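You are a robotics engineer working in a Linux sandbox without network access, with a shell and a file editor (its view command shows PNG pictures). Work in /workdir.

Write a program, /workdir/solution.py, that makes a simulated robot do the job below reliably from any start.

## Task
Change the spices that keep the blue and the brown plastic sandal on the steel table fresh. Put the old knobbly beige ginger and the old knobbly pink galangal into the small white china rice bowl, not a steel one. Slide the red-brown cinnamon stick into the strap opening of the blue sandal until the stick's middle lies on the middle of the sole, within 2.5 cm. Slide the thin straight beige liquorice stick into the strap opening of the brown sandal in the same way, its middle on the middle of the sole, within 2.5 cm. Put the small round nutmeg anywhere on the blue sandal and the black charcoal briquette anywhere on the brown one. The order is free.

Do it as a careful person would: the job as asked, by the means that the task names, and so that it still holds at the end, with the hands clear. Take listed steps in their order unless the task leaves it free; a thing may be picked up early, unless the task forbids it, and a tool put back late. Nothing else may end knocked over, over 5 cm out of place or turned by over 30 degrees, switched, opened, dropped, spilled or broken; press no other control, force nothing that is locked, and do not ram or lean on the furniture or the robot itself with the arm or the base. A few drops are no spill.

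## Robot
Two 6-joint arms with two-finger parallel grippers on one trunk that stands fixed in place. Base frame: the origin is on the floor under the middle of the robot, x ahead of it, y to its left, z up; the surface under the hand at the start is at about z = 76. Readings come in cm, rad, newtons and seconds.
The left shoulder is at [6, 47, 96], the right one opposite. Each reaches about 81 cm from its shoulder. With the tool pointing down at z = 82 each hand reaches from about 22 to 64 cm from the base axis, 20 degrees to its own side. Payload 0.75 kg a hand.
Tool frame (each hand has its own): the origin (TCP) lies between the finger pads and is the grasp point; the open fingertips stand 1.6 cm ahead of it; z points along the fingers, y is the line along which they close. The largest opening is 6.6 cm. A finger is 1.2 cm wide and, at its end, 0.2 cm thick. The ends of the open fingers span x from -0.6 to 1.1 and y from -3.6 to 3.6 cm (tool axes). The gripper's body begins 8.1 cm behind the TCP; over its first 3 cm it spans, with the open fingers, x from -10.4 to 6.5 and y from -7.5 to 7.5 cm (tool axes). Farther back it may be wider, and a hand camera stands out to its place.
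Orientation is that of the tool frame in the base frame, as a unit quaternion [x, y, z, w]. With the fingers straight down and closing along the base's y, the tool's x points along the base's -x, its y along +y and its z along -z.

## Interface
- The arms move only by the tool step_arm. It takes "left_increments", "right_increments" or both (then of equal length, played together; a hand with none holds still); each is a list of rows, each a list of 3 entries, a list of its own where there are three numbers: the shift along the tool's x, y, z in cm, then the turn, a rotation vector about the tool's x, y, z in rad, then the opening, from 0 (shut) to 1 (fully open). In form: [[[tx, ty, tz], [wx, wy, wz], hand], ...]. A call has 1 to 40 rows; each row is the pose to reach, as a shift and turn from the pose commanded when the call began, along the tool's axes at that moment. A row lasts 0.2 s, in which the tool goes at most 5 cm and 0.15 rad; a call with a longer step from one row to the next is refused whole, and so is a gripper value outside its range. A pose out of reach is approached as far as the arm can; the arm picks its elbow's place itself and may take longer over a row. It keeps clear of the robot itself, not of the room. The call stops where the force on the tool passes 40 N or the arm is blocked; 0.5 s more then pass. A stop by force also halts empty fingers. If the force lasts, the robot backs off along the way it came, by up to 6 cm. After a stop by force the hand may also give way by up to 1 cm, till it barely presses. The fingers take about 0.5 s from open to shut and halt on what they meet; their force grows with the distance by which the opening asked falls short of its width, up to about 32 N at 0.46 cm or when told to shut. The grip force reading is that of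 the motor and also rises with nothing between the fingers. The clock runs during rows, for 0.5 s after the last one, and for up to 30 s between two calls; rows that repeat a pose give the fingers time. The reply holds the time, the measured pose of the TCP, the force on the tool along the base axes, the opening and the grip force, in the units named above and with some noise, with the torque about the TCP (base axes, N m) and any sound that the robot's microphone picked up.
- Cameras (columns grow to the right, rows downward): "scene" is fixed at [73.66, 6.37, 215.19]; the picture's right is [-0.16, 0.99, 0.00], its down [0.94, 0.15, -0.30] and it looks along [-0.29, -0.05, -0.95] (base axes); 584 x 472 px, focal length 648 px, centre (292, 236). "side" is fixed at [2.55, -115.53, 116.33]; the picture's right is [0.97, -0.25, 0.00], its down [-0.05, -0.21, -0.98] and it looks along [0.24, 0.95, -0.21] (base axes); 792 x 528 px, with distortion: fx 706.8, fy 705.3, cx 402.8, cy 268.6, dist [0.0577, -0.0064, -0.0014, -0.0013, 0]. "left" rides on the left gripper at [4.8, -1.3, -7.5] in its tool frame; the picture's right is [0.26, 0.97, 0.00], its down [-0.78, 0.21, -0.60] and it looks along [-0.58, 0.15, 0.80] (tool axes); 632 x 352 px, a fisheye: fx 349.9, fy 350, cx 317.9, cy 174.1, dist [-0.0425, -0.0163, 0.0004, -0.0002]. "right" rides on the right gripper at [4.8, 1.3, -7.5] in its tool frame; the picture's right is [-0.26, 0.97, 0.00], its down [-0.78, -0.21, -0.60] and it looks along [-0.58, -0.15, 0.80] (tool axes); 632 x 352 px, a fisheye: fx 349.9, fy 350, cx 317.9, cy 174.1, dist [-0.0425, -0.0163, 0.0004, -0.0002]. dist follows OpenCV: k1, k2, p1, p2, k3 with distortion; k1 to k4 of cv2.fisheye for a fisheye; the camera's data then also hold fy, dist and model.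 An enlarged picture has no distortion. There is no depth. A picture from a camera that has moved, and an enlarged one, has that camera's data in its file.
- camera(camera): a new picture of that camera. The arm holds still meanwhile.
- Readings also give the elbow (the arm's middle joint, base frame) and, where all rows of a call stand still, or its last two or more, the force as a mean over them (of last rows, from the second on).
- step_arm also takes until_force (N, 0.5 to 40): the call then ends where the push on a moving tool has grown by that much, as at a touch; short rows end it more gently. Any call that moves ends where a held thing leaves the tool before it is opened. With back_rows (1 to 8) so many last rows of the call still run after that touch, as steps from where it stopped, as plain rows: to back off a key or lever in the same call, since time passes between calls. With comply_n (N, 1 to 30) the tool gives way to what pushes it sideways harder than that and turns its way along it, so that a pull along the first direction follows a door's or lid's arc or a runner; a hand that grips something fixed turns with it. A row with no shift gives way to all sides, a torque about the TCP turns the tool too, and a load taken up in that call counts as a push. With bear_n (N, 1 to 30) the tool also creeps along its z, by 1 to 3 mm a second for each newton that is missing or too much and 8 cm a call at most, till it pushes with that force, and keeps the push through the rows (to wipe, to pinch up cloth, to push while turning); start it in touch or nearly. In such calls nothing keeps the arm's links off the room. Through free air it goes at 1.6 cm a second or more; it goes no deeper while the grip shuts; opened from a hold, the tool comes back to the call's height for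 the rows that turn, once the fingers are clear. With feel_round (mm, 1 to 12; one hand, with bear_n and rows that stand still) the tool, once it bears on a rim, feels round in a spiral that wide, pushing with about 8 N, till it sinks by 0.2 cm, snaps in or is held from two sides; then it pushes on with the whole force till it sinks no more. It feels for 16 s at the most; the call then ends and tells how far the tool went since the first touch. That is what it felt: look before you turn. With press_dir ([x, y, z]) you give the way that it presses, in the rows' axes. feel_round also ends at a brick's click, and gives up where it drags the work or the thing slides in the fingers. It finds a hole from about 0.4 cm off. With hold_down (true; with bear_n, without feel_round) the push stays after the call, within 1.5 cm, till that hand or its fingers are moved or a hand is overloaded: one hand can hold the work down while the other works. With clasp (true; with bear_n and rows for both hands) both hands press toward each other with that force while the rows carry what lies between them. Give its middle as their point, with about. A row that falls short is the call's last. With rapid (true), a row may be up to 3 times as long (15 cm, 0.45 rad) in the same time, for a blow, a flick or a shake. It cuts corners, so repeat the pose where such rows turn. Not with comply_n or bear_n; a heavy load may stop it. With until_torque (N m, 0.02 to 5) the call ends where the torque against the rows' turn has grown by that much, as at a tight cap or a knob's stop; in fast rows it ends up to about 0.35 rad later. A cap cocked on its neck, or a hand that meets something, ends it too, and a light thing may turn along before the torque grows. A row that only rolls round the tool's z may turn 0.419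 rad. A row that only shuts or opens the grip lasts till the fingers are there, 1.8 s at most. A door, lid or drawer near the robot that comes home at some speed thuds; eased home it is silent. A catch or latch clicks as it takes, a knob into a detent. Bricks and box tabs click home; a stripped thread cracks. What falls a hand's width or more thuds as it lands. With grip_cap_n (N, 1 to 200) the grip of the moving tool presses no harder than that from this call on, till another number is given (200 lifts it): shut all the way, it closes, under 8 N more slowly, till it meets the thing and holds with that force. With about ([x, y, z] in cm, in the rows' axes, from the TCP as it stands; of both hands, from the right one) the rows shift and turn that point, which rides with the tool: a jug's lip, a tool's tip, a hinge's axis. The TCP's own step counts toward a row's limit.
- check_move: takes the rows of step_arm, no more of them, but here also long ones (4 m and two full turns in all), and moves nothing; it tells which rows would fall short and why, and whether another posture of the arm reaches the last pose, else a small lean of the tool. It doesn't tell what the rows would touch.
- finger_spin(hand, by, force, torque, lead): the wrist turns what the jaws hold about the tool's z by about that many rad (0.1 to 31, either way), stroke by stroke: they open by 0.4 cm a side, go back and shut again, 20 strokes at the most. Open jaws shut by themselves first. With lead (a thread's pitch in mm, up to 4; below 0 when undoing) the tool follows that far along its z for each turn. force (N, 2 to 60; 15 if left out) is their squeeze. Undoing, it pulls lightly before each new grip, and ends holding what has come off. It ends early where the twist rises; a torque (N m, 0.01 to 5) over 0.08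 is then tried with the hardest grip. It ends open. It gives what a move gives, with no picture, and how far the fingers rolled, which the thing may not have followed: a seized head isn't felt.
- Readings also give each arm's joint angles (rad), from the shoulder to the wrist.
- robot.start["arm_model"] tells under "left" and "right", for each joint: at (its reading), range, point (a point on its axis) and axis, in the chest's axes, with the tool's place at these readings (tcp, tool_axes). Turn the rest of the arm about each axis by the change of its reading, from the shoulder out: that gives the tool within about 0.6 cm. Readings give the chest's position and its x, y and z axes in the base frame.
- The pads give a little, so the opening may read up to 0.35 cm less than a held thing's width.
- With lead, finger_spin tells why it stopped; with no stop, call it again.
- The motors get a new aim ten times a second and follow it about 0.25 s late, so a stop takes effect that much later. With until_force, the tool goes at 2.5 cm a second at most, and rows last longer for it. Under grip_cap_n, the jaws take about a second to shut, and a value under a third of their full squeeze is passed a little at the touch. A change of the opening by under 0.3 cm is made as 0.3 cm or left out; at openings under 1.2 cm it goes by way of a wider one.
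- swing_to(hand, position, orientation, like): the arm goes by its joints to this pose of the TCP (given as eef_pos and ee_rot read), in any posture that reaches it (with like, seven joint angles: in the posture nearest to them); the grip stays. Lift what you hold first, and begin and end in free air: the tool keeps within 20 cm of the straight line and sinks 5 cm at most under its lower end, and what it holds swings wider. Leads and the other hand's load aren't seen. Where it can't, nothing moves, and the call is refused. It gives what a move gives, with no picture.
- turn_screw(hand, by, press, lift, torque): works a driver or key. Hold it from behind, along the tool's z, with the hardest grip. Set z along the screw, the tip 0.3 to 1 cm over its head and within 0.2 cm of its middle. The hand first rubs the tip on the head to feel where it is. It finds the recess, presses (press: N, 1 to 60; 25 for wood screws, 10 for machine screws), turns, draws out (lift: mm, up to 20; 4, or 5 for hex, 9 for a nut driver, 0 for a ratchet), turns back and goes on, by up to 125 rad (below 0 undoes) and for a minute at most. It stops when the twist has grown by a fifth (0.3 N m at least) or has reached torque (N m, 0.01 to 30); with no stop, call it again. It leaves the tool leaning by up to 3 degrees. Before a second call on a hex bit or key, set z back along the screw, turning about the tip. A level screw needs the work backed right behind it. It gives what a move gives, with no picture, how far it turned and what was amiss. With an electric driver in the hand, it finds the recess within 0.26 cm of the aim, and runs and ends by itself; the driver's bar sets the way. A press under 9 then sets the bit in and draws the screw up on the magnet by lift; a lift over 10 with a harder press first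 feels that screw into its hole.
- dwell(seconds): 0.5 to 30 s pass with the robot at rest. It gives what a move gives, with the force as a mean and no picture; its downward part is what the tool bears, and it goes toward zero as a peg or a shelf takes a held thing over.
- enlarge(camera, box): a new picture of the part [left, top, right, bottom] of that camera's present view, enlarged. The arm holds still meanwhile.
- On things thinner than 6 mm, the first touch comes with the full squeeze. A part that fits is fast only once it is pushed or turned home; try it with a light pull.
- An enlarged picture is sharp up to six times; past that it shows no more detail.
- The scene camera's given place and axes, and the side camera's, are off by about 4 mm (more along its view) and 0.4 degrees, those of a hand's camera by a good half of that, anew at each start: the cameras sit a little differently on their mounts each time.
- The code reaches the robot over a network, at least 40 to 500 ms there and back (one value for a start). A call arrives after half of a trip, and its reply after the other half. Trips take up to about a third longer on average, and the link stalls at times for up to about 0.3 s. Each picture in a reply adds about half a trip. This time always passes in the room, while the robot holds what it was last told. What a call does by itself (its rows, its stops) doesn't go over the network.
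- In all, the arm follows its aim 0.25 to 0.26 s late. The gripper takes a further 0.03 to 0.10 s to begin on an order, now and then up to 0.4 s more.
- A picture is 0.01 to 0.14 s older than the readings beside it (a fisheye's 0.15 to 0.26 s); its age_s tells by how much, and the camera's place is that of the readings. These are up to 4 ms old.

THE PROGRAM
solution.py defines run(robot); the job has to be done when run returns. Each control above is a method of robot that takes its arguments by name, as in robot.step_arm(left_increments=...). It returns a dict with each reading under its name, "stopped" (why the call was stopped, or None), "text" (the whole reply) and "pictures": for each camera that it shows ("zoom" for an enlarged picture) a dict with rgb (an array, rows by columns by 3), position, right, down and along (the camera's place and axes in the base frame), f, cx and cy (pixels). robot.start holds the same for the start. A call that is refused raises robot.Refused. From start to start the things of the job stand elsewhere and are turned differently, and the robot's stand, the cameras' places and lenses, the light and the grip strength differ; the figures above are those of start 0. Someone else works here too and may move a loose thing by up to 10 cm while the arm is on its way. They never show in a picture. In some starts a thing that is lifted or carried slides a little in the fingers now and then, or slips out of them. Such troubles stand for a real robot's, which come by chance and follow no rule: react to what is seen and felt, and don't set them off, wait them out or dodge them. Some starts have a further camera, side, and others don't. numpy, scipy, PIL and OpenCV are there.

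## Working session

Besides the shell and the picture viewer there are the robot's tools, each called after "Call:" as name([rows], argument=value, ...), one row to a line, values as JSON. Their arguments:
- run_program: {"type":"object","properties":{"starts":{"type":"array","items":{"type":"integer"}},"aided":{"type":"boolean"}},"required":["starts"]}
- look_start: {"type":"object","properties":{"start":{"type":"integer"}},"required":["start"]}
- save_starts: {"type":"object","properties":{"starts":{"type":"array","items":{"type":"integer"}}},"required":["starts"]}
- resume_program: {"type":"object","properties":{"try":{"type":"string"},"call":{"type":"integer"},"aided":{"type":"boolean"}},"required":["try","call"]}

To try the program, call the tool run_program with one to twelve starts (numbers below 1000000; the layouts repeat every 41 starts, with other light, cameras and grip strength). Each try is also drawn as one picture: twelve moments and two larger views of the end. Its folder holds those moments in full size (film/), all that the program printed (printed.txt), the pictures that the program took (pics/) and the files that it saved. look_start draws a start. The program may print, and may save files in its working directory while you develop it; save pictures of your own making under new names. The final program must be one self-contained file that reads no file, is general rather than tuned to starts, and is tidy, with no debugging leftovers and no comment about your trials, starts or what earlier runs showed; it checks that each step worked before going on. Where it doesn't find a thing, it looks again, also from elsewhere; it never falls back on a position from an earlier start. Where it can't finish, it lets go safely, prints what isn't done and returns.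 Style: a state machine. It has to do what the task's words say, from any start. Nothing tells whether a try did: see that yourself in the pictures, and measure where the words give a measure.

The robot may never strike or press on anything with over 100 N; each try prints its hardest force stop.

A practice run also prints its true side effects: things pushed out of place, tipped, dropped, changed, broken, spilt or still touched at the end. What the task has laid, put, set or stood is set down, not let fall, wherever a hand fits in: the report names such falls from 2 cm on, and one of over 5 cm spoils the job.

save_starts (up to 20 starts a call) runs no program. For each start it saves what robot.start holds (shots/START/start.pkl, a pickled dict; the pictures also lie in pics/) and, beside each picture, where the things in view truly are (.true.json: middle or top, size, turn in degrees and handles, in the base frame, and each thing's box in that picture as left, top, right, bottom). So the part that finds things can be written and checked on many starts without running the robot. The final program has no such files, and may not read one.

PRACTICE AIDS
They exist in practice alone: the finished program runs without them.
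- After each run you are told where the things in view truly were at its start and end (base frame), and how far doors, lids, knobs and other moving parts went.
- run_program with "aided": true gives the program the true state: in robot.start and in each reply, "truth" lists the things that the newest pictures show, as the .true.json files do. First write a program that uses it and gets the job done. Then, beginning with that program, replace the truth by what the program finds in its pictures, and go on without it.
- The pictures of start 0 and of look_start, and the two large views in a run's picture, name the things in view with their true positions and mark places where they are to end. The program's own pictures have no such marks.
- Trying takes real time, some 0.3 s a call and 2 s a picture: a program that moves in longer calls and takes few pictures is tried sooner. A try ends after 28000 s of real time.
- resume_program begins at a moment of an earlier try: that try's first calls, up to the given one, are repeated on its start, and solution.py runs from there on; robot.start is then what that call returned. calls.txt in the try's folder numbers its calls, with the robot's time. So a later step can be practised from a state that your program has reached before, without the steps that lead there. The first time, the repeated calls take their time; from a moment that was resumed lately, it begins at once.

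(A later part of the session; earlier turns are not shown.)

```bash
cd /workdir; wc -l solution.py; ls runs | tail -20; head -40 solution.py
```

```text
2303 solution.py
017_start30
017_start9
018_start2
018_start27
018_start28
019_start13
019_start28
019_start41
019_start44
019_start53
019_start71
020_start31
020_start32
020_start33
020_start34
020_start35
025_start144
025_start156
025_start33
025_start98
"""Change the spices on the blue and the brown sandal.

The program is a state machine (class Job).  It surveys the table with the scene camera, chooses
a thing that is not yet where it belongs, plans a grasp and a way that keep clear of the two
machines, aims with the hand's camera, carries the thing, sets it down and surveys again, until
the pictures show that all six things are in place.  Lengths are in cm, angles in rad.
"""
import contextlib
import copy
import enum
import itertools
from collections import Counter, defaultdict
from dataclasses import dataclass, replace

import cv2
import numpy as np
from scipy import ndimage
from scipy.optimize import least_squares
from scipy.spatial.transform import Rotation

# ------------------------------------------------------------------------------------------------
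# The things of the job and their shapes
# ------------------------------------------------------------------------------------------------

TABLE = 76.0
SOLE = TABLE + 1.8
BOWL_RIM = TABLE + 5.6
BOWL_WALL = np.array([(0, 0.5), (2.3, 0.6), (3.7, 1.7), (4.7, 3.5), (5.15, 5.5)])  # radius, height
HALF_SOLE = np.array([(-12.7, 2.1), (-12.2, 3.05), (-11.0, 3.55), (0, 4.5), (3, 4.7), (7, 4.5),
                      (10, 4.2), (11.5, 3.3), (12.45, 1.8), (12.8, 0.3)])  # along, half width
STRAP_FROM, STRAP_TO, STRAP_HEIGHT = 1.1, 7.1, 4.2

ROOTS = ("galangal", "ginger")
STICKS = ("liquorice", "cinnamon")
SANDALS = ("blue sandal", "brown sandal")
LIGHT = ROOTS + ("liquorice", "nutmeg", "bowl")  # these can be lost in glare
GOAL = {"galangal": "bowl", "ginger": "bowl", "liquorice": "brown sandal", "cinnamon": "blue sandal",
        "nutmeg": "blue sandal", "charcoal": "brown sandal"}
```

Call:
run_program(starts=[36,37,38,39,40])

```text
start 36: the program ran to its end; ended at 588 s after 238 calls; force stops 14, the hardest at 40 N; side effects: none; picture: runs/026_start36/film.png
truly, at the start (base frame, cm): ginger piece middle [49.8, -8.7, 78.8], turned 176.0 degrees; green-flowered rice bowl middle [31.8, 23.9, 78.8], turned -153.0 degrees; galangal piece middle [64.8, 9.0, 78.9], turned 0.0 degrees; cinnamon piece middle [34.6, -16.2, 76.5], turned -180.0 degrees; plastic sandal middle [57.0, -9.1, 79.0], turned -4.0 degrees; liquorice piece middle [35.9, 10.4, 76.5], turned 180.0 degrees; plastic sandal middle [57.5, 8.6, 79.0], turned -180.0 degrees; nutmeg middle [36.1, -11.1, 76.9], turned -141.0 degrees; charcoal briquette middle [57.9, 21.7, 80.5], turned 35.0 degrees; ice shaver spiked plate middle [58.4, -29.0, 106.5], turned to 0.0 degrees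 (shut 0.0, open 360.0); sugar cane press wheel middle [61.4, 30.0, 103.4], turned to 0.0 degrees (shut 0.0, open 360.0); ice shaver clamp middle [58.4, -29.0, 119.4], slid to 0.0 (shut 0.0, open 8.5); green-flowered soup bowl middle [56.9, -29.0, 81.1], turned 90.0 degrees; sugar cane press upper roller middle [61.4, 43.0, 105.5], turned to 0.0 degrees (shut 0.0, open 360.0); ice shaver wheel middle [58.4, -42.4, 116.0], turned to 0.0 degrees (shut 0.0, open 360.0); sugar cane press lower roller middle [61.4, 43.0, 96.8], turned to -0.0 degrees (shut 0.0, open 360.0)
truly, at the end (base frame, cm): ginger piece middle [32.7, 25.2, 78.9], turned -61.0 degrees; green-flowered rice bowl middle [31.8, 23.9, 78.8], turned -153.0 degrees; galangal piece middle [31.2, 23.3, 77.8], turned 113.0 degrees; cinnamon piece middle [57.8, -8.7, 78.3], turned 178.0 degrees; plastic sandal middle [57.0, -9.2, 79.0], turned -4.0 degrees; liquorice piece middle [58.1, 9.0, 78.3], turned 172.0 degrees; plastic sandal middle [57.5, 8.7, 79.0], turned -179.0 degrees; nutmeg middle [48.2, -8.6, 78.7], turned 10.0 degrees; charcoal briquette middle [66.2, 8.5, 82.3], turned -24.0 degrees; glass mug middle [51.6, 43.0, 82.2], turned -180.0 degrees; ice shaver wheel middle [58.4, -42.4, 116.0], turned to 0.0 degrees (shut 0.0, open 360.0); ice shaver spiked plate middle [58.4, -29.0, 106.5], turned to 0.0 degrees (shut 0.0, open 360.0); coconut half middle [49.4, -57.0, 78.5], turned 90.0 degrees; sugar cane press wheel middle [61.4, 30.0, 103.4], turned to 0.0 degrees (shut 0.0, open 360.0); ice shaver clamp middle [58.4, -29.0, 119.4], slid to 0.0 (shut 0.0, open 8.5); green-flowered soup bowl middle [56.9, -29.0, 81.1], turned 90.0 degrees
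truly, parts that move: ice shaver spiked plate turns from 0 (shut) to 360 (open) degrees: 0 at the start, 0 to 0 on the way, 0 at the end; sugar cane press wheel turns from 0 (shut) to 360 (open) degrees: 0 at the start, 0 to 0 on the way, 0 at the end; ice shaver clamp slides from 0 (shut) to 85 (open) mm: 0 at the start, 0 to 0 on the way, 0 at the end; sugar cane press upper roller turns from 0 (shut) to 360 (open) degrees: 0 at the start, 0 to 0 on the way, 0 at the end; ice shaver wheel turns from 0 (shut) to 360 (open) degrees: 0 at the start, 0 to 0 on the way, 0 at the end; sugar cane press lower roller turns from 0 (shut) to 360 (open) degrees: -0 at the start, -0 to -0 on the way, -0 at the end
all six things are in place

start 37: the program ran to its end; ended at 385 s after 195 calls; force stops 0; side effects: none; picture: runs/026_start37/film.png
truly, at the start (base frame, cm): ginger piece middle [49.0, -18.0, 78.8], turned -180.0 degrees; green-flowered rice bowl middle [38.1, 18.6, 78.8], turned 138.0 degrees; galangal piece middle [49.0, -1.3, 78.9], turned -180.0 degrees; cinnamon piece middle [45.8, -36.8, 76.5], turned -180.0 degrees; plastic sandal middle [56.3, -18.0, 79.0], turned 0.0 degrees; liquorice piece middle [34.8, -13.4, 76.5], turned -180.0 degrees; plastic sandal middle [56.3, -1.0, 79.0], turned 0.0 degrees; nutmeg middle [34.1, -17.6, 76.9], turned 114.0 degrees; charcoal briquette middle [38.3, 6.2, 80.5], turned -125.0 degrees; sugar cane press wheel middle [66.4, 15.1, 103.4], turned to 0.0 degrees (shut 0.0, open 360.0); ice shaver spiked plate middle [63.4, -44.0, 106.5], turned to 0.0 degrees (shut 0.0, open 360.0); ice shaver clamp middle [63.4, -44.0, 119.4], slid to 0.0 (shut 0.0, open 8.5); sugar cane press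 upper roller middle [66.4, 28.0, 105.5], turned to 0.0 degrees (shut 0.0, open 360.0)
truly, at the end (base frame, cm): ginger piece middle [40.1, 18.9, 79.4], turned 106.0 degrees; green-flowered rice bowl middle [38.1, 18.6, 78.8], turned 138.0 degrees; galangal piece middle [37.8, 18.3, 77.7], turned 175.0 degrees; cinnamon piece middle [56.3, -18.6, 78.3], turned 177.0 degrees; plastic sandal middle [56.2, -18.3, 79.0], turned 1.0 degrees; liquorice piece middle [57.0, -1.6, 78.3], turned -6.0 degrees; plastic sandal middle [56.2, -1.2, 79.0], turned 1.0 degrees; nutmeg middle [48.0, -18.7, 78.7], turned 119.0 degrees; charcoal briquette middle [47.5, -1.8, 82.3], turned -168.0 degrees; ice shaver spiked plate middle [63.4, -44.0, 106.5], turned to 0.0 degrees (shut 0.0, open 360.0); ice shaver clamp middle [63.4, -44.0, 119.4], slid to 0.0 (shut 0.0, open 8.5); glass mug middle [56.6, 28.0, 82.2], turned -180.0 degrees; green-flowered soup bowl middle [61.9, -44.0, 81.1], turned 90.0 degrees; sugar cane press upper roller middle [66.4, 28.0, 105.5], turned to 0.0 degrees (shut 0.0, open 360.0)
truly, parts that move: sugar cane press wheel turns from 0 (shut) to 360 (open) degrees: 0 at the start, 0 to 0 on the way, 0 at the end; ice shaver spiked plate turns from 0 (shut) to 360 (open) degrees: 0 at the start, 0 to 0 on the way, 0 at the end; ice shaver clamp slides from 0 (shut) to 85 (open) mm: 0 at the start, 0 to 0 on the way, 0 at the end; sugar cane press upper roller turns from 0 (shut) to 360 (open) degrees: 0 at the start, 0 to 0 on the way, 0 at the end; ice shaver wheel turns from 0 (shut) to 360 (open) degrees: 0 at the start, 0 to 0 on the way, 0 at the end; sugar cane press lower roller turns from 0 (shut) to 360 (open) degrees: -0 at the start, -0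 to -0 on the way, -0 at the end
all six things are in place

start 38: the program ran to its end; ended at 430 s after 186 calls; force stops 1, the hardest at 40 N; side effects: none; picture: runs/026_start38/film.png
truly, at the start (base frame, cm): ginger piece middle [57.2, -15.7, 78.8], turned -161.0 degrees; green-flowered rice bowl middle [32.7, 21.8, 78.8], turned 126.0 degrees; galangal piece middle [59.7, 2.8, 78.9], turned 2.0 degrees; cinnamon piece middle [38.5, -31.3, 76.5], turned -180.0 degrees; plastic sandal middle [64.0, -13.4, 79.0], turned 19.0 degrees; liquorice piece middle [37.0, -12.7, 76.5], turned 180.0 degrees; plastic sandal middle [52.4, 2.3, 79.0], turned -178.0 degrees; nutmeg middle [35.3, -18.8, 76.9], turned -80.0 degrees; charcoal briquette middle [45.0, 16.2, 80.5], turned -98.0 degrees; sugar cane press wheel middle [61.4, 20.0, 103.4], turned to 0.0 degrees (shut 0.0, open 360.0); coconut grater burr middle [54.4, -90.0, 97.0], turned to 0.0 degrees (shut 0.0, open 360.0); coconut half middle [49.4, -67.0, 78.5], turned 90.0 degrees; sugar cane press upper roller middle [61.4, 33.0, 105.5], turned to 0.0 degrees (shut 0.0, open 360.0); sugar cane press lower roller middle [61.4, 33.0, 96.8], turned to -0.0 degrees (shut 0.0, open 360.0); glass mug middle [51.6, 33.0, 82.2], turned -180.0 degrees; steel bowl middle [51.9, -90.0, 79.1], turned 90.0 degrees
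truly, at the end (base frame, cm): ginger piece middle [31.8, 22.2, 79.8], turned -90.0 degrees; green-flowered rice bowl middle [32.6, 21.7, 78.8], turned 124.0 degrees; galangal piece middle [32.2, 21.8, 77.8], turned 30.0 degrees; cinnamon piece middle [64.2, -13.1, 78.3], turned -161.0 degrees; plastic sandal middle [64.1, -13.4, 79.0], turned 19.0 degrees; liquorice piece middle [52.8, 2.9, 78.3], turned 177.0 degrees; plastic sandal middle [52.4, 2.3, 79.0], turned -178.0 degrees; nutmeg middle [56.6, -16.3, 78.7], turned 90.0 degrees; charcoal briquette middle [60.6, 2.0, 82.3], turned -177.0 degrees; ice shaver spiked plate middle [58.4, -39.0, 106.5], turned to -0.4 degrees (shut 0.0, open 360.0); glass mug middle [51.6, 33.0, 82.2], turned -180.0 degrees; ice shaver wheel middle [58.4, -52.4, 116.0], turned to -0.4 degrees (shut 0.0, open 360.0); ice shaver clamp middle [58.4, -39.0, 119.4], slid to 0.0 (shut 0.0, open 8.5); sugar cane press upper roller middle [61.4, 33.0, 105.5], turned to 0.0 degrees (shut 0.0, open 360.0); sugar cane press lower roller middle [61.4, 33.0, 96.8], turned to -0.0 degrees (shut 0.0, open 360.0); green-flowered soup bowl middle [56.9, -39.0, 81.1], turned 90.0 degrees
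truly, parts that move: sugar cane press wheel turns from 0 (shut) to 360 (open) degrees: 0 at the start, 0 to 0 on the way, 0 at the end; coconut grater burr turns from 0 (shut) to 360 (open) degrees: 0 at the start, 0 to 0 on the way, 0 at the end; sugar cane press upper roller turns from 0 (shut) to 360 (open) degrees: 0 at the start, 0 to 0 on the way, 0 at the end; sugar cane press lower roller turns from 0 (shut) to 360 (open) degrees: -0 at the start, -0 to -0 on the way, -0 at the end; ice shaver wheel turns from 0 (shut) to 360 (open) degrees: -0.4 at the start, -0.4 to -0.4 on the way, -0.4 at the end; ice shaver spiked plate turns from 0 (shut) to 360 (open) degrees: -0.4 at the start, -0.4 to -0.4 on the way, -0.4 at the end; ice shaver clamp slides from 0 (shut) to 85 (open) mm: 0 at the start, 0 to 0 on the way, 0 at the end
all six things are in place

start 39: the program ran to its end; ended at 463 s after 191 calls; force stops 0; side effects: none; picture: runs/026_start39/film.png
truly, at the start (base frame, cm): ginger piece middle [56.9, -28.9, 78.8], turned -159.0 degrees; green-flowered rice bowl middle [31.9, 15.9, 78.8], turned 46.0 degrees; galangal piece middle [52.5, -1.5, 78.9], turned 152.0 degrees; cinnamon piece middle [32.3, -38.5, 76.5], turned -180.0 degrees; plastic sandal middle [63.6, -26.4, 79.0], turned 21.0 degrees; liquorice piece middle [38.9, -23.1, 76.5], turned -180.0 degrees; plastic sandal middle [59.0, -4.6, 79.0], turned -28.0 degrees; nutmeg middle [34.7, -15.9, 76.9], turned 5.0 degrees; charcoal briquette middle [46.5, 9.3, 80.5], turned -81.0 degrees; sugar cane press wheel middle [61.4, 10.1, 103.4], turned to 0.0 degrees (shut 0.0, open 360.0); ice shaver spiked plate middle [58.4, -49.0, 106.5], turned to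 0.0 degrees (shut 0.0, open 360.0); sugar cane press upper roller middle [61.4, 23.0, 105.5], turned to 0.0 degrees (shut 0.0, open 360.0); ice shaver clamp middle [58.4, -49.0, 119.4], slid to 0.0 (shut 0.0, open 8.5); sugar cane press lower roller middle [61.4, 23.0, 96.8], turned to -0.0 degrees (shut 0.0, open 360.0); glass mug middle [51.6, 23.0, 82.2], turned -180.0 degrees; green-flowered soup bowl middle [56.9, -49.0, 81.1], turned 90.0 degrees
truly, at the end (base frame, cm): ginger piece middle [33.6, 14.8, 79.2], turned -144.0 degrees; green-flowered rice bowl middle [31.9, 15.9, 78.8], turned 46.0 degrees; galangal piece middle [32.0, 16.0, 77.7], turned -160.0 degrees; cinnamon piece middle [64.0, -26.4, 78.3], turned 18.0 degrees; plastic sandal middle [63.6, -26.4, 79.0], turned 21.0 degrees; liquorice piece middle [59.6, -4.6, 78.3], turned -32.0 degrees; plastic sandal middle [59.0, -4.6, 79.0], turned -28.0 degrees; nutmeg middle [56.1, -29.5, 78.7], turned -171.0 degrees; charcoal briquette middle [52.1, -0.4, 82.3], turned -66.0 degrees; ice shaver spiked plate middle [58.4, -49.0, 106.5], turned to 0.0 degrees (shut 0.0, open 360.0); ice shaver clamp middle [58.4, -49.0, 119.4], slid to 0.0 (shut 0.0, open 8.5); green-flowered soup bowl middle [56.9, -49.0, 81.1], turned 90.0 degrees; ice shaver wheel middle [58.4, -62.4, 116.0], turned to 0.0 degrees (shut 0.0, open 360.0); glass mug middle [51.6, 23.0, 82.2], turned -180.0 degrees; sugar cane press upper roller middle [61.4, 23.0, 105.5], turned to 0.0 degrees (shut 0.0, open 360.0); sugar cane press lower roller middle [61.4, 23.0, 96.8], turned to -0.0 degrees (shut 0.0, open 360.0)
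truly, parts that move: sugar cane press wheel turns from 0 (shut) to 360 (open) degrees: 0 at the start, 0 to 0 on the way, 0 at the end; ice shaver spiked plate turns from 0 (shut) to 360 (open) degrees: 0 at the start, 0 to 0 on the way, 0 at the end; sugar cane press upper roller turns from 0 (shut) to 360 (open) degrees: 0 at the start, 0 to 0 on the way, 0 at the end; ice shaver clamp slides from 0 (shut) to 85 (open) mm: 0 at the start, 0 to 0 on the way, 0 at the end; sugar cane press lower roller turns from 0 (shut) to 360 (open) degrees: -0 at the start, -0 to -0 on the way, -0 at the end; ice shaver wheel turns from 0 (shut) to 360 (open) degrees: 0 at the start, 0 to 0 on the way, 0 at the end
all six things are in place

start 40: the program ran to its end; ended at 421 s after 186 calls; force stops 0; side effects: none; picture: runs/026_start40/film.png
truly, at the start (base frame, cm): ginger piece middle [48.2, -27.2, 78.8], turned 178.0 degrees; green-flowered rice bowl middle [33.3, 11.4, 78.8], turned -73.0 degrees; galangal piece middle [44.0, -6.3, 78.9], turned 180.0 degrees; cinnamon piece middle [37.2, -30.6, 76.5], turned -180.0 degrees; plastic sandal middle [55.4, -27.4, 79.0], turned -2.0 degrees; liquorice piece middle [36.9, -26.4, 76.5], turned 180.0 degrees; plastic sandal middle [51.3, -6.0, 79.0], turned 0.0 degrees; nutmeg middle [37.8, -21.1, 76.9], turned 142.0 degrees; charcoal briquette middle [47.0, 9.7, 80.5], turned -124.0 degrees; ice shaver spiked plate middle [58.4, -49.0, 106.5], turned to 0.0 degrees (shut 0.0, open 360.0); sugar cane press wheel middle [61.4, 10.0, 103.4], turned to 0.0 degrees (shut 0.0, open 360.0); ice shaver clamp middle [58.4, -49.0, 119.4], slid to 0.0 (shut 0.0, open 8.5); glass mug middle [51.6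, 23.0, 82.2], turned -180.0 degrees; sugar cane press lower roller middle [61.4, 23.0, 96.8], turned to -0.0 degrees (shut 0.0, open 360.0); sugar cane press upper roller middle [61.4, 23.0, 105.5], turned to 0.0 degrees (shut 0.0, open 360.0); green-flowered soup bowl middle [56.9, -49.0, 81.1], turned 90.0 degrees
truly, at the end (base frame, cm): ginger piece middle [34.5, 10.2, 79.1], turned 45.0 degrees; green-flowered rice bowl middle [33.3, 11.4, 78.8], turned -72.0 degrees; galangal piece middle [33.6, 11.3, 77.7], turned -142.0 degrees; cinnamon piece middle [55.4, -27.8, 78.3], turned 179.0 degrees; plastic sandal middle [55.4, -27.6, 79.0], turned -3.0 degrees; liquorice piece middle [51.3, -6.5, 78.3], turned -3.0 degrees; plastic sandal middle [51.2, -6.3, 79.0], turned 1.0 degrees; nutmeg middle [47.2, -27.7, 78.7], turned -38.0 degrees; charcoal briquette middle [43.4, -6.6, 82.3], turned 164.0 degrees; ice shaver spiked plate middle [58.4, -49.0, 106.5], turned to 0.0 degrees (shut 0.0, open 360.0); ice shaver clamp middle [58.4, -49.0, 119.4], slid to 0.0 (shut 0.0, open 8.5); green-flowered soup bowl middle [56.9, -49.0, 81.1], turned 90.0 degrees; glass mug middle [51.6, 23.0, 82.2], turned -180.0 degrees; sugar cane press upper roller middle [61.4, 23.0, 105.5], turned to -0.1 degrees (shut 0.0, open 360.0); sugar cane press lower roller middle [61.4, 23.0, 96.8], turned to 0.1 degrees (shut 0.0, open 360.0)
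truly, parts that move: ice shaver spiked plate turns from 0 (shut) to 360 (open) degrees: 0 at the start, 0 to 0 on the way, 0 at the end; sugar cane press wheel turns from 0 (shut) to 360 (open) degrees: 0 at the start, 0 to 0.3 on the way, 0.3 at the end; ice shaver clamp slides from 0 (shut) to 85 (open) mm: 0 at the start, 0 to 0 on the way, 0 at the end; sugar cane press lower roller turns from 0 (shut) to 360 (open) degrees: -0 at the start, -0 to 0.1 on the way, 0.1 at the end; sugar cane press upper roller turns from 0 (shut) to 360 (open) degrees: 0 at the start, -0.1 to 0 on the way, -0.1 at the end; ice shaver wheel turns from 0 (shut) to 360 (open) degrees: 0 at the start, 0 to 0 on the way, 0 at the end
all six things are in place
```

View /workdir/runs/026_start36/film.png

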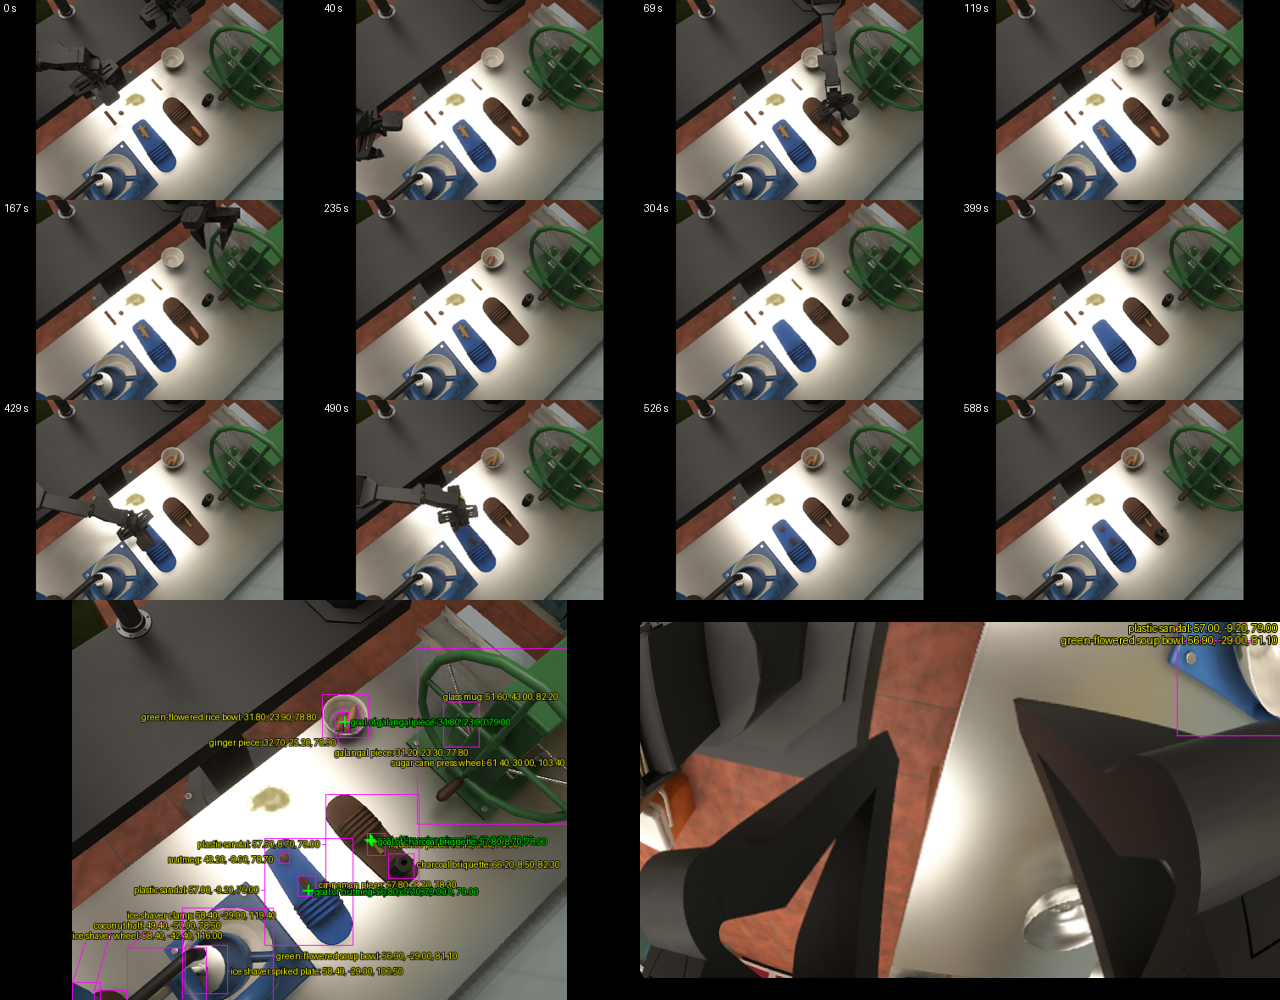

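```bash
cd /workdir; cat runs/026_start36/printed.txt; cut -c1-200 runs/026_start36/calls.txt | head -250; ls runs/026_start36
```

```text
all six things are in place
1 0.3 s camera
2 1.6 s swing_to
3 4.9 s step_arm
4 6.0 s swing_to
5 9.3 s step_arm
6 9.6 s camera
7 10.2 s camera
8 22.7 s step_arm
9 23.1 s camera
10 27.4 s step_arm
11 27.7 s camera
12 34.4 s step_arm
13 39.7 s step_arm
14 45.0 s step_arm
15 45.3 s camera
16 52.3 s step_arm
17 52.6 s camera
18 59.1 s step_arm
19 59.5 s camera
20 68.2 s step_arm
21 68.6 s camera
22 69.4 s camera
23 73.8 s step_arm
24 75.2 s step_arm
25 77.2 s step_arm
26 78.9 s step_arm
27 80.9 s step_arm
28 82.4 s step_arm
29 84.0 s step_arm
30 87.6 s step_arm
31 89.7 s step_arm
32 93.4 s step_arm
33 95.5 s step_arm
34 97.6 s step_arm
35 99.6 s step_arm
36 101.9 s step_arm
37 108.0 s step_arm
38 109.1 s swing_to
39 109.5 s camera
40 118.8 s step_arm
41 124.8 s step_arm
42 126.3 s step_arm
43 127.9 s step_arm
44 129.2 s step_arm
45 129.5 s camera
46 130.9 s camera
47 135.1 s step_arm
48 136.4 s step_arm
49 138.4 s step_arm
50 139.6 s step_arm
51 140.9 s step_arm
52 142.5 s step_arm
53 144.2 s step_arm
54 147.9 s step_arm
55 150.3 s step_arm
56 154.2 s step_arm
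57 156.4 s step_arm
58 158.3 s step_arm
59 160.7 s step_arm
60 167.1 s step_arm
61 173.1 s step_arm
62 174.2 s swing_to
63 174.5 s camera
64 184.1 s step_arm
65 184.5 s camera
66 185.4 s camera
67 189.8 s step_arm
68 191.2 s step_arm
69 192.4 s step_arm
70 193.7 s step_arm
71 195.1 s step_arm
72 196.6 s step_arm
73 199.8 s step_arm
74 202.5 s step_arm
75 205.0 s step_arm
76 213.9 s step_arm
77 215.2 s step_arm
78 215.6 s camera
79 216.2 s camera
80 219.7 s step_arm
81 220.9 s step_arm
82 222.2 s step_arm
83 223.4 s step_arm
84 225.7 s step_arm
85 229.2 s step_arm
86 229.5 s camera
87 234.1 s step_arm
88 235.1 s swing_to
89 235.5 s camera
90 242.0 s step_arm
91 247.7 s step_arm
92 249.7 s step_arm
93 251.4 s step_arm
94 251.7 s camera
95 253.0 s camera
96 257.3 s step_arm
97 258.6 s step_arm
98 260.2 s step_arm
99 261.4 s step_arm
100 264.4 s step_arm
101 268.3 s step_arm
102 275.9 s step_arm
103 283.4 s step_arm
104 283.7 s camera
105 284.6 s camera
106 288.5 s step_arm
107 290.0 s step_arm
108 291.4 s step_arm
109 292.7 s step_arm
110 294.6 s step_arm
111 298.0 s step_arm
112 298.4 s camera
113 303.8 s step_arm
114 304.9 s swing_to
115 305.2 s camera
116 324.6 s step_arm
117 330.0 s step_arm
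118 331.6 s step_arm
119 332.0 s camera
120 333.3 s camera
121 336.8 s step_arm
122 338.2 s step_arm
123 339.5 s step_arm
124 340.8 s step_arm
125 342.0 s step_arm
126 343.5 s step_arm
127 345.1 s step_arm
128 346.2 s step_arm
129 349.4 s step_arm
130 352.7 s step_arm
131 357.4 s step_arm
132 357.7 s camera
133 358.6 s camera
134 364.7 s step_arm
135 366.2 s step_arm
136 367.6 s step_arm
137 369.3 s step_arm
138 370.6 s step_arm
139 372.0 s step_arm
140 374.4 s step_arm
141 376.9 s step_arm
142 378.8 s step_arm
143 381.1 s step_arm
144 383.0 s step_arm
145 385.9 s step_arm
146 386.2 s camera
147 392.2 s step_arm
148 397.7 s step_arm
149 398.7 s swing_to
150 399.1 s camera
151 403.8 s step_arm
152 404.1 s camera
153 405.1 s camera
154 408.9 s step_arm
155 410.3 s step_arm
156 411.8 s step_arm
157 413.1 s step_arm
158 414.5 s step_arm
159 415.6 s step_arm
160 418.8 s step_arm
161 422.1 s step_arm
162 426.2 s step_arm
163 427.7 s step_arm
164 428.0 s camera
165 428.7 s camera
166 433.4 s step_arm
167 435.4 s step_arm
168 437.5 s step_arm
169 438.9 s step_arm
170 440.4 s step_arm
171 441.8 s step_arm
172 443.4 s step_arm
173 444.9 s step_arm
174 449.9 s step_arm
175 450.3 s camera
176 455.7 s step_arm
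177 456.8 s swing_to
178 457.1 s camera
179 458.2 s enlarge
180 464.2 s step_arm
181 464.5 s camera
182 465.5 s camera
183 468.4 s step_arm
184 469.9 s step_arm
185 471.3 s step_arm
186 474.4 s step_arm
187 477.6 s step_arm
188 483.1 s step_arm
189 488.4 s step_arm
190 489.9 s step_arm
191 490.3 s camera
192 491.1 s camera
193 495.4 s step_arm
194 497.5 s step_arm
195 499.3 s step_arm
196 500.6 s step_arm
197 502.1 s step_arm
198 503.5 s step_arm
199 505.2 s step_arm
200 506.8 s step_arm
201 508.5 s step_arm
202 510.4 s step_arm
203 513.6 s step_arm
204 514.0 s camera
205 519.3 s step_arm
206 524.4 s step_arm
207 525.4 s swing_to
208 525.8 s camera
209 526.7 s enlarge
210 533.4 s step_arm
211 533.7 s camera
212 534.3 s camera
213 537.5 s step_arm
214 539.1 s step_arm
215 540.6 s step_arm
216 542.8 s step_arm
217 544.1 s step_arm
218 546.8 s step_arm
219 550.0 s step_arm
220 556.1 s step_arm
221 557.6 s step_arm
222 558.9 s step_arm
223 559.2 s camera
224 559.8 s camera
225 564.1 s step_arm
226 565.6 s step_arm
227 567.0 s step_arm
228 568.2 s step_arm
229 569.6 s step_arm
230 570.9 s step_arm
231 572.5 s step_arm
232 574.4 s step_arm
233 578.4 s step_arm
234 578.8 s camera
235 585.1 s step_arm
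236 586.2 s swing_to
237 586.5 s camera
238 587.6 s enlarge
calls.txt
film
film.png
pics
printed.txt
solution.py
```

Call:
run_program(starts=[1003,1011,1020,1029,1038])

```text
start 1003: the program ran to its end; ended at 466 s after 202 calls; force stops 0; side effects: none; picture: runs/027_start1003/film.png
truly, at the start (base frame, cm): ginger piece middle [44.9, -21.6, 78.8], turned -163.0 degrees; green-flowered rice bowl middle [33.1, 23.3, 78.8], turned -57.0 degrees; galangal piece middle [44.0, 3.7, 78.9], turned -180.0 degrees; cinnamon piece middle [30.4, -24.5, 76.5], turned -180.0 degrees; plastic sandal middle [51.8, -19.5, 79.0], turned 17.0 degrees; liquorice piece middle [32.6, -10.0, 76.5], turned -180.0 degrees; plastic sandal middle [51.2, 4.0, 79.0], turned 0.0 degrees; nutmeg middle [28.6, -13.6, 76.9], turned 119.0 degrees; charcoal briquette middle [58.1, 17.9, 80.5], turned -4.0 degrees; sugar cane press wheel middle [61.4, 20.1, 103.4], turned to 0.0 degrees (shut 0.0, open 360.0); ice shaver spiked plate middle [58.4, -39.0, 106.5], turned to 0.0 degrees (shut 0.0, open 360.0); green-flowered soup bowl middle [56.9, -39.0, 81.1], turned 90.0 degrees; ice shaver clamp middle [58.4, -39.0, 119.4], slid to 0.0 (shut 0.0, open 8.5); sugar cane press upper roller middle [61.4, 33.0, 105.5], turned to 0.0 degrees (shut 0.0, open 360.0); sugar cane press lower roller middle [61.4, 33.0, 96.8], turned to -0.0 degrees (shut 0.0, open 360.0); glass mug middle [51.6, 33.0, 82.2], turned -180.0 degrees
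truly, at the end (base frame, cm): ginger piece middle [34.2, 24.2, 79.1], turned -74.0 degrees; green-flowered rice bowl middle [33.1, 23.3, 78.8], turned -57.0 degrees; galangal piece middle [32.4, 23.3, 77.7], turned 113.0 degrees; cinnamon piece middle [51.9, -19.4, 78.3], turned 18.0 degrees; plastic sandal middle [51.7, -19.5, 79.0], turned 17.0 degrees; liquorice piece middle [51.3, 3.7, 78.3], turned -6.0 degrees; plastic sandal middle [51.2, 4.0, 79.0], turned 0.0 degrees; nutmeg middle [43.9, -22.1, 78.7], turned 120.0 degrees; charcoal briquette middle [41.9, 2.7, 82.3], turned -61.0 degrees; ice shaver spiked plate middle [58.4, -39.0, 106.5], turned to 0.0 degrees (shut 0.0, open 360.0); glass mug middle [51.6, 33.0, 82.2], turned -180.0 degrees; ice shaver clamp middle [58.4, -39.0, 119.4], slid to 0.0 (shut 0.0, open 8.5); ice shaver wheel middle [58.4, -52.4, 116.0], turned to 0.0 degrees (shut 0.0, open 360.0); sugar cane press upper roller middle [61.4, 33.0, 105.5], turned to 0.0 degrees (shut 0.0, open 360.0); sugar cane press lower roller middle [61.4, 33.0, 96.8], turned to -0.0 degrees (shut 0.0, open 360.0); green-flowered soup bowl middle [56.9, -39.0, 81.1], turned 90.0 degrees
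truly, parts that move: sugar cane press wheel turns from 0 (shut) to 360 (open) degrees: 0 at the start, 0 to 0 on the way, 0 at the end; ice shaver spiked plate turns from 0 (shut) to 360 (open) degrees: 0 at the start, 0 to 0 on the way, 0 at the end; ice shaver clamp slides from 0 (shut) to 85 (open) mm: 0 at the start, 0 to 0 on the way, 0 at the end; sugar cane press upper roller turns from 0 (shut) to 360 (open) degrees: 0 at the start, 0 to 0 on the way, 0 at the end; sugar cane press lower roller turns from 0 (shut) to 360 (open) degrees: -0 at the start, -0 to -0 on the way, -0 at the end; ice shaver wheel turns from 0 (shut) to 360 (open) degrees: 0 at the start, 0 to 0 on the way, 0 at the end
all six things are in place

start 1011: the program ran to its end; ended at 444 s after 199 calls; force stops 0; side effects: none; picture: runs/027_start1011/film.png
truly, at the start (base frame, cm): ginger piece middle [50.7, -19.6, 78.8], turned 171.0 degrees; green-flowered rice bowl middle [35.3, 25.1, 78.8], turned 88.0 degrees; galangal piece middle [49.0, -1.3, 78.9], turned 180.0 degrees; cinnamon piece middle [46.5, -31.7, 76.5], turned -180.0 degrees; plastic sandal middle [57.8, -20.7, 79.0], turned -9.0 degrees; liquorice piece middle [34.4, -2.2, 76.5], turned 180.0 degrees; plastic sandal middle [56.3, -1.0, 79.0], turned 0.0 degrees; nutmeg middle [36.3, -31.7, 76.9], turned -106.0 degrees; charcoal briquette middle [46.3, 18.3, 80.5], turned -57.0 degrees; sugar cane press wheel middle [66.4, 15.0, 103.4], turned to 0.0 degrees (shut 0.0, open 360.0); glass mug middle [56.6, 28.0, 82.2], turned -180.0 degrees; sugar cane press upper roller middle [66.4, 28.0, 105.5], turned to 0.0 degrees (shut 0.0, open 360.0); sugar cane press lower roller middle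 [66.4, 28.0, 96.8], turned to -0.0 degrees (shut 0.0, open 360.0); ice shaver spiked plate middle [63.4, -44.0, 106.5], turned to 0.0 degrees (shut 0.0, open 360.0); ice shaver clamp middle [63.4, -44.0, 119.4], slid to 0.0 (shut 0.0, open 8.5)
truly, at the end (base frame, cm): ginger piece middle [35.9, 25.6, 79.7], turned 56.0 degrees; green-flowered rice bowl middle [35.3, 25.1, 78.8], turned 88.0 degrees; galangal piece middle [35.8, 24.9, 77.6], turned -94.0 degrees; cinnamon piece middle [58.4, -21.0, 78.3], turned 168.0 degrees; plastic sandal middle [57.9, -20.7, 79.0], turned -9.0 degrees; liquorice piece middle [57.7, -0.7, 78.3], turned -8.0 degrees; plastic sandal middle [56.4, -1.3, 79.0], turned 1.0 degrees; nutmeg middle [50.4, -19.8, 78.7], turned -104.0 degrees; charcoal briquette middle [48.0, -1.4, 82.3], turned -135.0 degrees; ice shaver spiked plate middle [63.4, -44.0, 106.5], turned to 0.0 degrees (shut 0.0, open 360.0); ice shaver clamp middle [63.4, -44.0, 119.4], slid to 0.0 (shut 0.0, open 8.5); glass mug middle [56.6, 28.0, 82.2], turned -180.0 degrees; ice shaver wheel middle [63.4, -57.4, 116.0], turned to 0.0 degrees (shut 0.0, open 360.0); green-flowered soup bowl middle [61.9, -44.0, 81.1], turned 90.0 degrees; sugar cane press upper roller middle [66.4, 28.0, 105.5], turned to 0.0 degrees (shut 0.0, open 360.0); sugar cane press lower roller middle [66.4, 28.0, 96.8], turned to -0.0 degrees (shut 0.0, open 360.0)
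truly, parts that move: sugar cane press wheel turns from 0 (shut) to 360 (open) degrees: 0 at the start, 0 to 0 on the way, 0 at the end; sugar cane press upper roller turns from 0 (shut) to 360 (open) degrees: 0 at the start, 0 to 0 on the way, 0 at the end; sugar cane press lower roller turns from 0 (shut) to 360 (open) degrees: -0 at the start, -0 to -0 on the way, -0 at the end; ice shaver spiked plate turns from 0 (shut) to 360 (open) degrees: 0 at the start, 0 to 0 on the way, 0 at the end; ice shaver clamp slides from 0 (shut) to 85 (open) mm: 0 at the start, 0 to 0 on the way, 0 at the end; ice shaver wheel turns from 0 (shut) to 360 (open) degrees: 0 at the start, 0 to 0 on the way, 0 at the end
all six things are in place

start 1020: the program ran to its end; ended at 445 s after 195 calls; force stops 9, the hardest at 40 N; side effects: none; picture: runs/027_start1020/film.png
truly, at the start (base frame, cm): ginger piece middle [49.8, -8.7, 78.8], turned 176.0 degrees; green-flowered rice bowl middle [31.8, 23.9, 78.8], turned -153.0 degrees; galangal piece middle [64.8, 9.0, 78.9], turned 0.0 degrees; cinnamon piece middle [34.6, -16.2, 76.5], turned -180.0 degrees; plastic sandal middle [57.0, -9.1, 79.0], turned -4.0 degrees; liquorice piece middle [35.9, 10.4, 76.5], turned 180.0 degrees; plastic sandal middle [57.5, 8.6, 79.0], turned -180.0 degrees; nutmeg middle [36.1, -11.1, 76.9], turned -141.0 degrees; charcoal briquette middle [57.9, 21.7, 80.5], turned 35.0 degrees; ice shaver spiked plate middle [58.4, -29.0, 106.5], turned to 0.0 degrees (shut 0.0, open 360.0); green-flowered soup bowl middle [56.9, -29.0, 81.1], turned 90.0 degrees; ice shaver clamp middle [58.4, -29.0, 119.4], slid to 0.0 (shut 0.0, open 8.5); sugar cane press wheel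 middle [61.4, 30.0, 103.4], turned to 0.0 degrees (shut 0.0, open 360.0); ice shaver wheel middle [58.4, -42.4, 116.0], turned to 0.0 degrees (shut 0.0, open 360.0)
truly, at the end (base frame, cm): ginger piece middle [31.6, 24.4, 79.8], turned -98.0 degrees; green-flowered rice bowl middle [31.7, 23.9, 78.8], turned -154.0 degrees; galangal piece middle [31.4, 23.9, 77.7], turned 60.0 degrees; cinnamon piece middle [57.4, -9.7, 78.3], turned 173.0 degrees; plastic sandal middle [57.1, -9.0, 79.0], turned -4.0 degrees; liquorice piece middle [57.9, 8.7, 78.3], turned 174.0 degrees; plastic sandal middle [57.6, 8.6, 79.0], turned -180.0 degrees; nutmeg middle [49.2, -8.3, 78.7], turned 37.0 degrees; charcoal briquette middle [66.3, 8.8, 82.3], turned -19.0 degrees; glass mug middle [51.6, 43.0, 82.2], turned -180.0 degrees; ice shaver spiked plate middle [58.4, -29.0, 106.5], turned to 0.0 degrees (shut 0.0, open 360.0); coconut half middle [49.4, -57.0, 78.5], turned 90.0 degrees; sugar cane press wheel middle [61.4, 30.0, 103.4], turned to 0.0 degrees (shut 0.0, open 360.0); ice shaver clamp middle [58.4, -29.0, 119.4], slid to 0.0 (shut 0.0, open 8.5); green-flowered soup bowl middle [56.9, -29.0, 81.1], turned 90.0 degrees
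truly, parts that move: ice shaver spiked plate turns from 0 (shut) to 360 (open) degrees: 0 at the start, 0 to 0 on the way, 0 at the end; ice shaver clamp slides from 0 (shut) to 85 (open) mm: 0 at the start, 0 to 0 on the way, 0 at the end; sugar cane press wheel turns from 0 (shut) to 360 (open) degrees: 0 at the start, 0 to 0 on the way, 0 at the end; ice shaver wheel turns from 0 (shut) to 360 (open) degrees: 0 at the start, 0 to 0 on the way, 0 at the end; sugar cane press upper roller turns from 0 (shut) to 360 (open) degrees: 0 at the start, 0 to 0 on the way, 0 at the end; sugar cane press lower roller turns from 0 (shut) to 360 (open) degrees: -0 at the start, -0 to -0 on the way, -0 at the end
all six things are in place

start 1029: the program ran to its end; ended at 536 s after 213 calls; force stops 0; side effects: none; picture: runs/027_start1029/film.png
truly, at the start (base frame, cm): ginger piece middle [58.6, -10.6, 78.8], turned 7.0 degrees; green-flowered rice bowl middle [37.3, 38.0, 78.8], turned 105.0 degrees; galangal piece middle [54.6, 9.8, 78.9], turned -163.0 degrees; cinnamon piece middle [39.4, -26.2, 76.5], turned -180.0 degrees; plastic sandal middle [51.4, -11.4, 79.0], turned -173.0 degrees; liquorice piece middle [33.2, 15.3, 76.5], turned 180.0 degrees; plastic sandal middle [61.4, 12.3, 79.0], turned 17.0 degrees; nutmeg middle [30.0, -14.6, 76.9], turned -115.0 degrees; charcoal briquette middle [53.8, 24.4, 80.5], turned -95.0 degrees; sugar cane press wheel middle [61.4, 30.0, 103.4], turned to 0.0 degrees (shut 0.0, open 360.0); ice shaver spiked plate middle [58.4, -29.0, 106.5], turned to 0.0 degrees (shut 0.0, open 360.0); sugar cane press upper roller middle [61.4, 43.0, 105.5], turned to 0.0 degrees (shut 0.0, open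 360.0); sugar cane press lower roller middle [61.4, 43.0, 96.8], turned to -0.0 degrees (shut 0.0, open 360.0); ice shaver clamp middle [58.4, -29.0, 119.4], slid to 0.0 (shut 0.0, open 8.5); glass mug middle [51.6, 43.0, 82.2], turned -180.0 degrees; green-flowered soup bowl middle [56.9, -29.0, 81.1], turned 90.0 degrees
truly, at the end (base frame, cm): ginger piece middle [37.9, 38.5, 79.7], turned 89.0 degrees; green-flowered rice bowl middle [37.3, 38.0, 78.8], turned 105.0 degrees; galangal piece middle [37.6, 37.8, 77.6], turned -111.0 degrees; cinnamon piece middle [52.1, -11.4, 78.3], turned 5.0 degrees; plastic sandal middle [51.3, -11.4, 79.0], turned -173.0 degrees; liquorice piece middle [61.4, 12.0, 78.3], turned 17.0 degrees; plastic sandal middle [61.4, 12.3, 79.0], turned 17.0 degrees; nutmeg middle [60.0, -10.4, 78.7], turned 101.0 degrees; charcoal briquette middle [53.4, 9.9, 82.3], turned 177.0 degrees; glass mug middle [51.6, 43.0, 82.2], turned -180.0 degrees; ice shaver wheel middle [58.4, -42.4, 116.0], turned to 0.0 degrees (shut 0.0, open 360.0); sugar cane press upper roller middle [61.4, 43.0, 105.5], turned to 0.0 degrees (shut 0.0, open 360.0); ice shaver spiked plate middle [58.4, -29.0, 106.5], turned to 0.0 degrees (shut 0.0, open 360.0); sugar cane press lower roller middle [61.4, 43.0, 96.8], turned to -0.0 degrees (shut 0.0, open 360.0); coconut half middle [49.4, -57.0, 78.5], turned 90.0 degrees; sugar cane press wheel middle [61.4, 30.0, 103.4], turned to 0.0 degrees (shut 0.0, open 360.0)
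truly, parts that move: sugar cane press wheel turns from 0 (shut) to 360 (open) degrees: 0 at the start, 0 to 0 on the way, 0 at the end; ice shaver spiked plate turns from 0 (shut) to 360 (open) degrees: 0 at the start, 0 to 0 on the way, 0 at the end; sugar cane press upper roller turns from 0 (shut) to 360 (open) degrees: 0 at the start, 0 to 0 on the way, 0 at the end; sugar cane press lower roller turns from 0 (shut) to 360 (open) degrees: -0 at the start, -0 to -0 on the way, -0 at the end; ice shaver clamp slides from 0 (shut) to 85 (open) mm: 0 at the start, 0 to 0 on the way, 0 at the end; ice shaver wheel turns from 0 (shut) to 360 (open) degrees: 0 at the start, 0 to 0 on the way, 0 at the end
all six things are in place

start 1038: the program ran to its end; ended at 453 s after 194 calls; force stops 0; side effects: none; picture: runs/027_start1038/film.png
truly, at the start (base frame, cm): ginger piece middle [44.0, -3.0, 78.8], turned 180.0 degrees; green-flowered rice bowl middle [34.4, 36.2, 78.8], turned -144.0 degrees; galangal piece middle [65.9, 11.9, 78.9], turned -59.0 degrees; cinnamon piece middle [37.5, -29.0, 76.5], turned -180.0 degrees; plastic sandal middle [51.3, -3.0, 79.0], turned 0.0 degrees; liquorice piece middle [29.5, 0.5, 76.5], turned 180.0 degrees; plastic sandal middle [61.9, 17.9, 79.0], turned 121.0 degrees; nutmeg middle [34.6, -19.7, 76.9], turned -43.0 degrees; charcoal briquette middle [40.8, 17.1, 80.5], turned -161.0 degrees; ice shaver spiked plate middle [58.4, -29.0, 106.5], turned to 0.0 degrees (shut 0.0, open 360.0); sugar cane press wheel middle [61.4, 30.0, 103.4], turned to 0.0 degrees (shut 0.0, open 360.0); ice shaver clamp middle [58.4, -29.0, 119.4], slid to 0.0 (shut 0.0, open 8.5); green-flowered soup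 bowl middle [56.9, -29.0, 81.1], turned 90.0 degrees; ice shaver wheel middle [58.4, -42.4, 116.0], turned to 0.0 degrees (shut 0.0, open 360.0); sugar cane press upper roller middle [61.4, 43.0, 105.5], turned to 0.0 degrees (shut 0.0, open 360.0); sugar cane press lower roller middle [61.4, 43.0, 96.8], turned to -0.0 degrees (shut 0.0, open 360.0)
truly, at the end (base frame, cm): ginger piece middle [36.1, 36.7, 79.3], turned -79.0 degrees; green-flowered rice bowl middle [34.4, 36.2, 78.8], turned -144.0 degrees; galangal piece middle [34.2, 36.4, 77.8], turned -23.0 degrees; cinnamon piece middle [51.7, -2.9, 78.3], turned -180.0 degrees; plastic sandal middle [51.2, -3.1, 79.0], turned 0.0 degrees; liquorice piece middle [62.1, 17.4, 78.3], turned 125.0 degrees; plastic sandal middle [61.7, 17.8, 79.0], turned 121.0 degrees; nutmeg middle [42.6, -2.7, 78.7], turned 122.0 degrees; charcoal briquette middle [66.1, 10.3, 82.3], turned 123.0 degrees; glass mug middle [51.6, 43.0, 82.2], turned -180.0 degrees; sugar cane press upper roller middle [61.4, 43.0, 105.5], turned to 0.0 degrees (shut 0.0, open 360.0); ice shaver spiked plate middle [58.4, -29.0, 106.5], turned to 0.0 degrees (shut 0.0, open 360.0); coconut half middle [49.4, -57.0, 78.5], turned 90.0 degrees; sugar cane press wheel middle [61.4, 30.0, 103.4], turned to 0.0 degrees (shut 0.0, open 360.0); ice shaver clamp middle [58.4, -29.0, 119.4], slid to 0.0 (shut 0.0, open 8.5); green-flowered soup bowl middle [56.9, -29.0, 81.1], turned 90.0 degrees
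truly, parts that move: ice shaver spiked plate turns from 0 (shut) to 360 (open) degrees: 0 at the start, 0 to 0 on the way, 0 at the end; sugar cane press wheel turns from 0 (shut) to 360 (open) degrees: 0 at the start, 0 to 0 on the way, 0 at the end; ice shaver clamp slides from 0 (shut) to 85 (open) mm: 0 at the start, 0 to 0 on the way, 0 at the end; ice shaver wheel turns from 0 (shut) to 360 (open) degrees: 0 at the start, 0 to 0 on the way, 0 at the end; sugar cane press upper roller turns from 0 (shut) to 360 (open) degrees: 0 at the start, 0 to 0 on the way, 0 at the end; sugar cane press lower roller turns from 0 (shut) to 360 (open) degrees: -0 at the start, -0 to -0 on the way, -0 at the end; sugar cane press sprung bearing slides from 0 (shut) to 10 (open) mm: -0 at the start, -0 to -0 on the way, -0 at the end
all six things are in place
```

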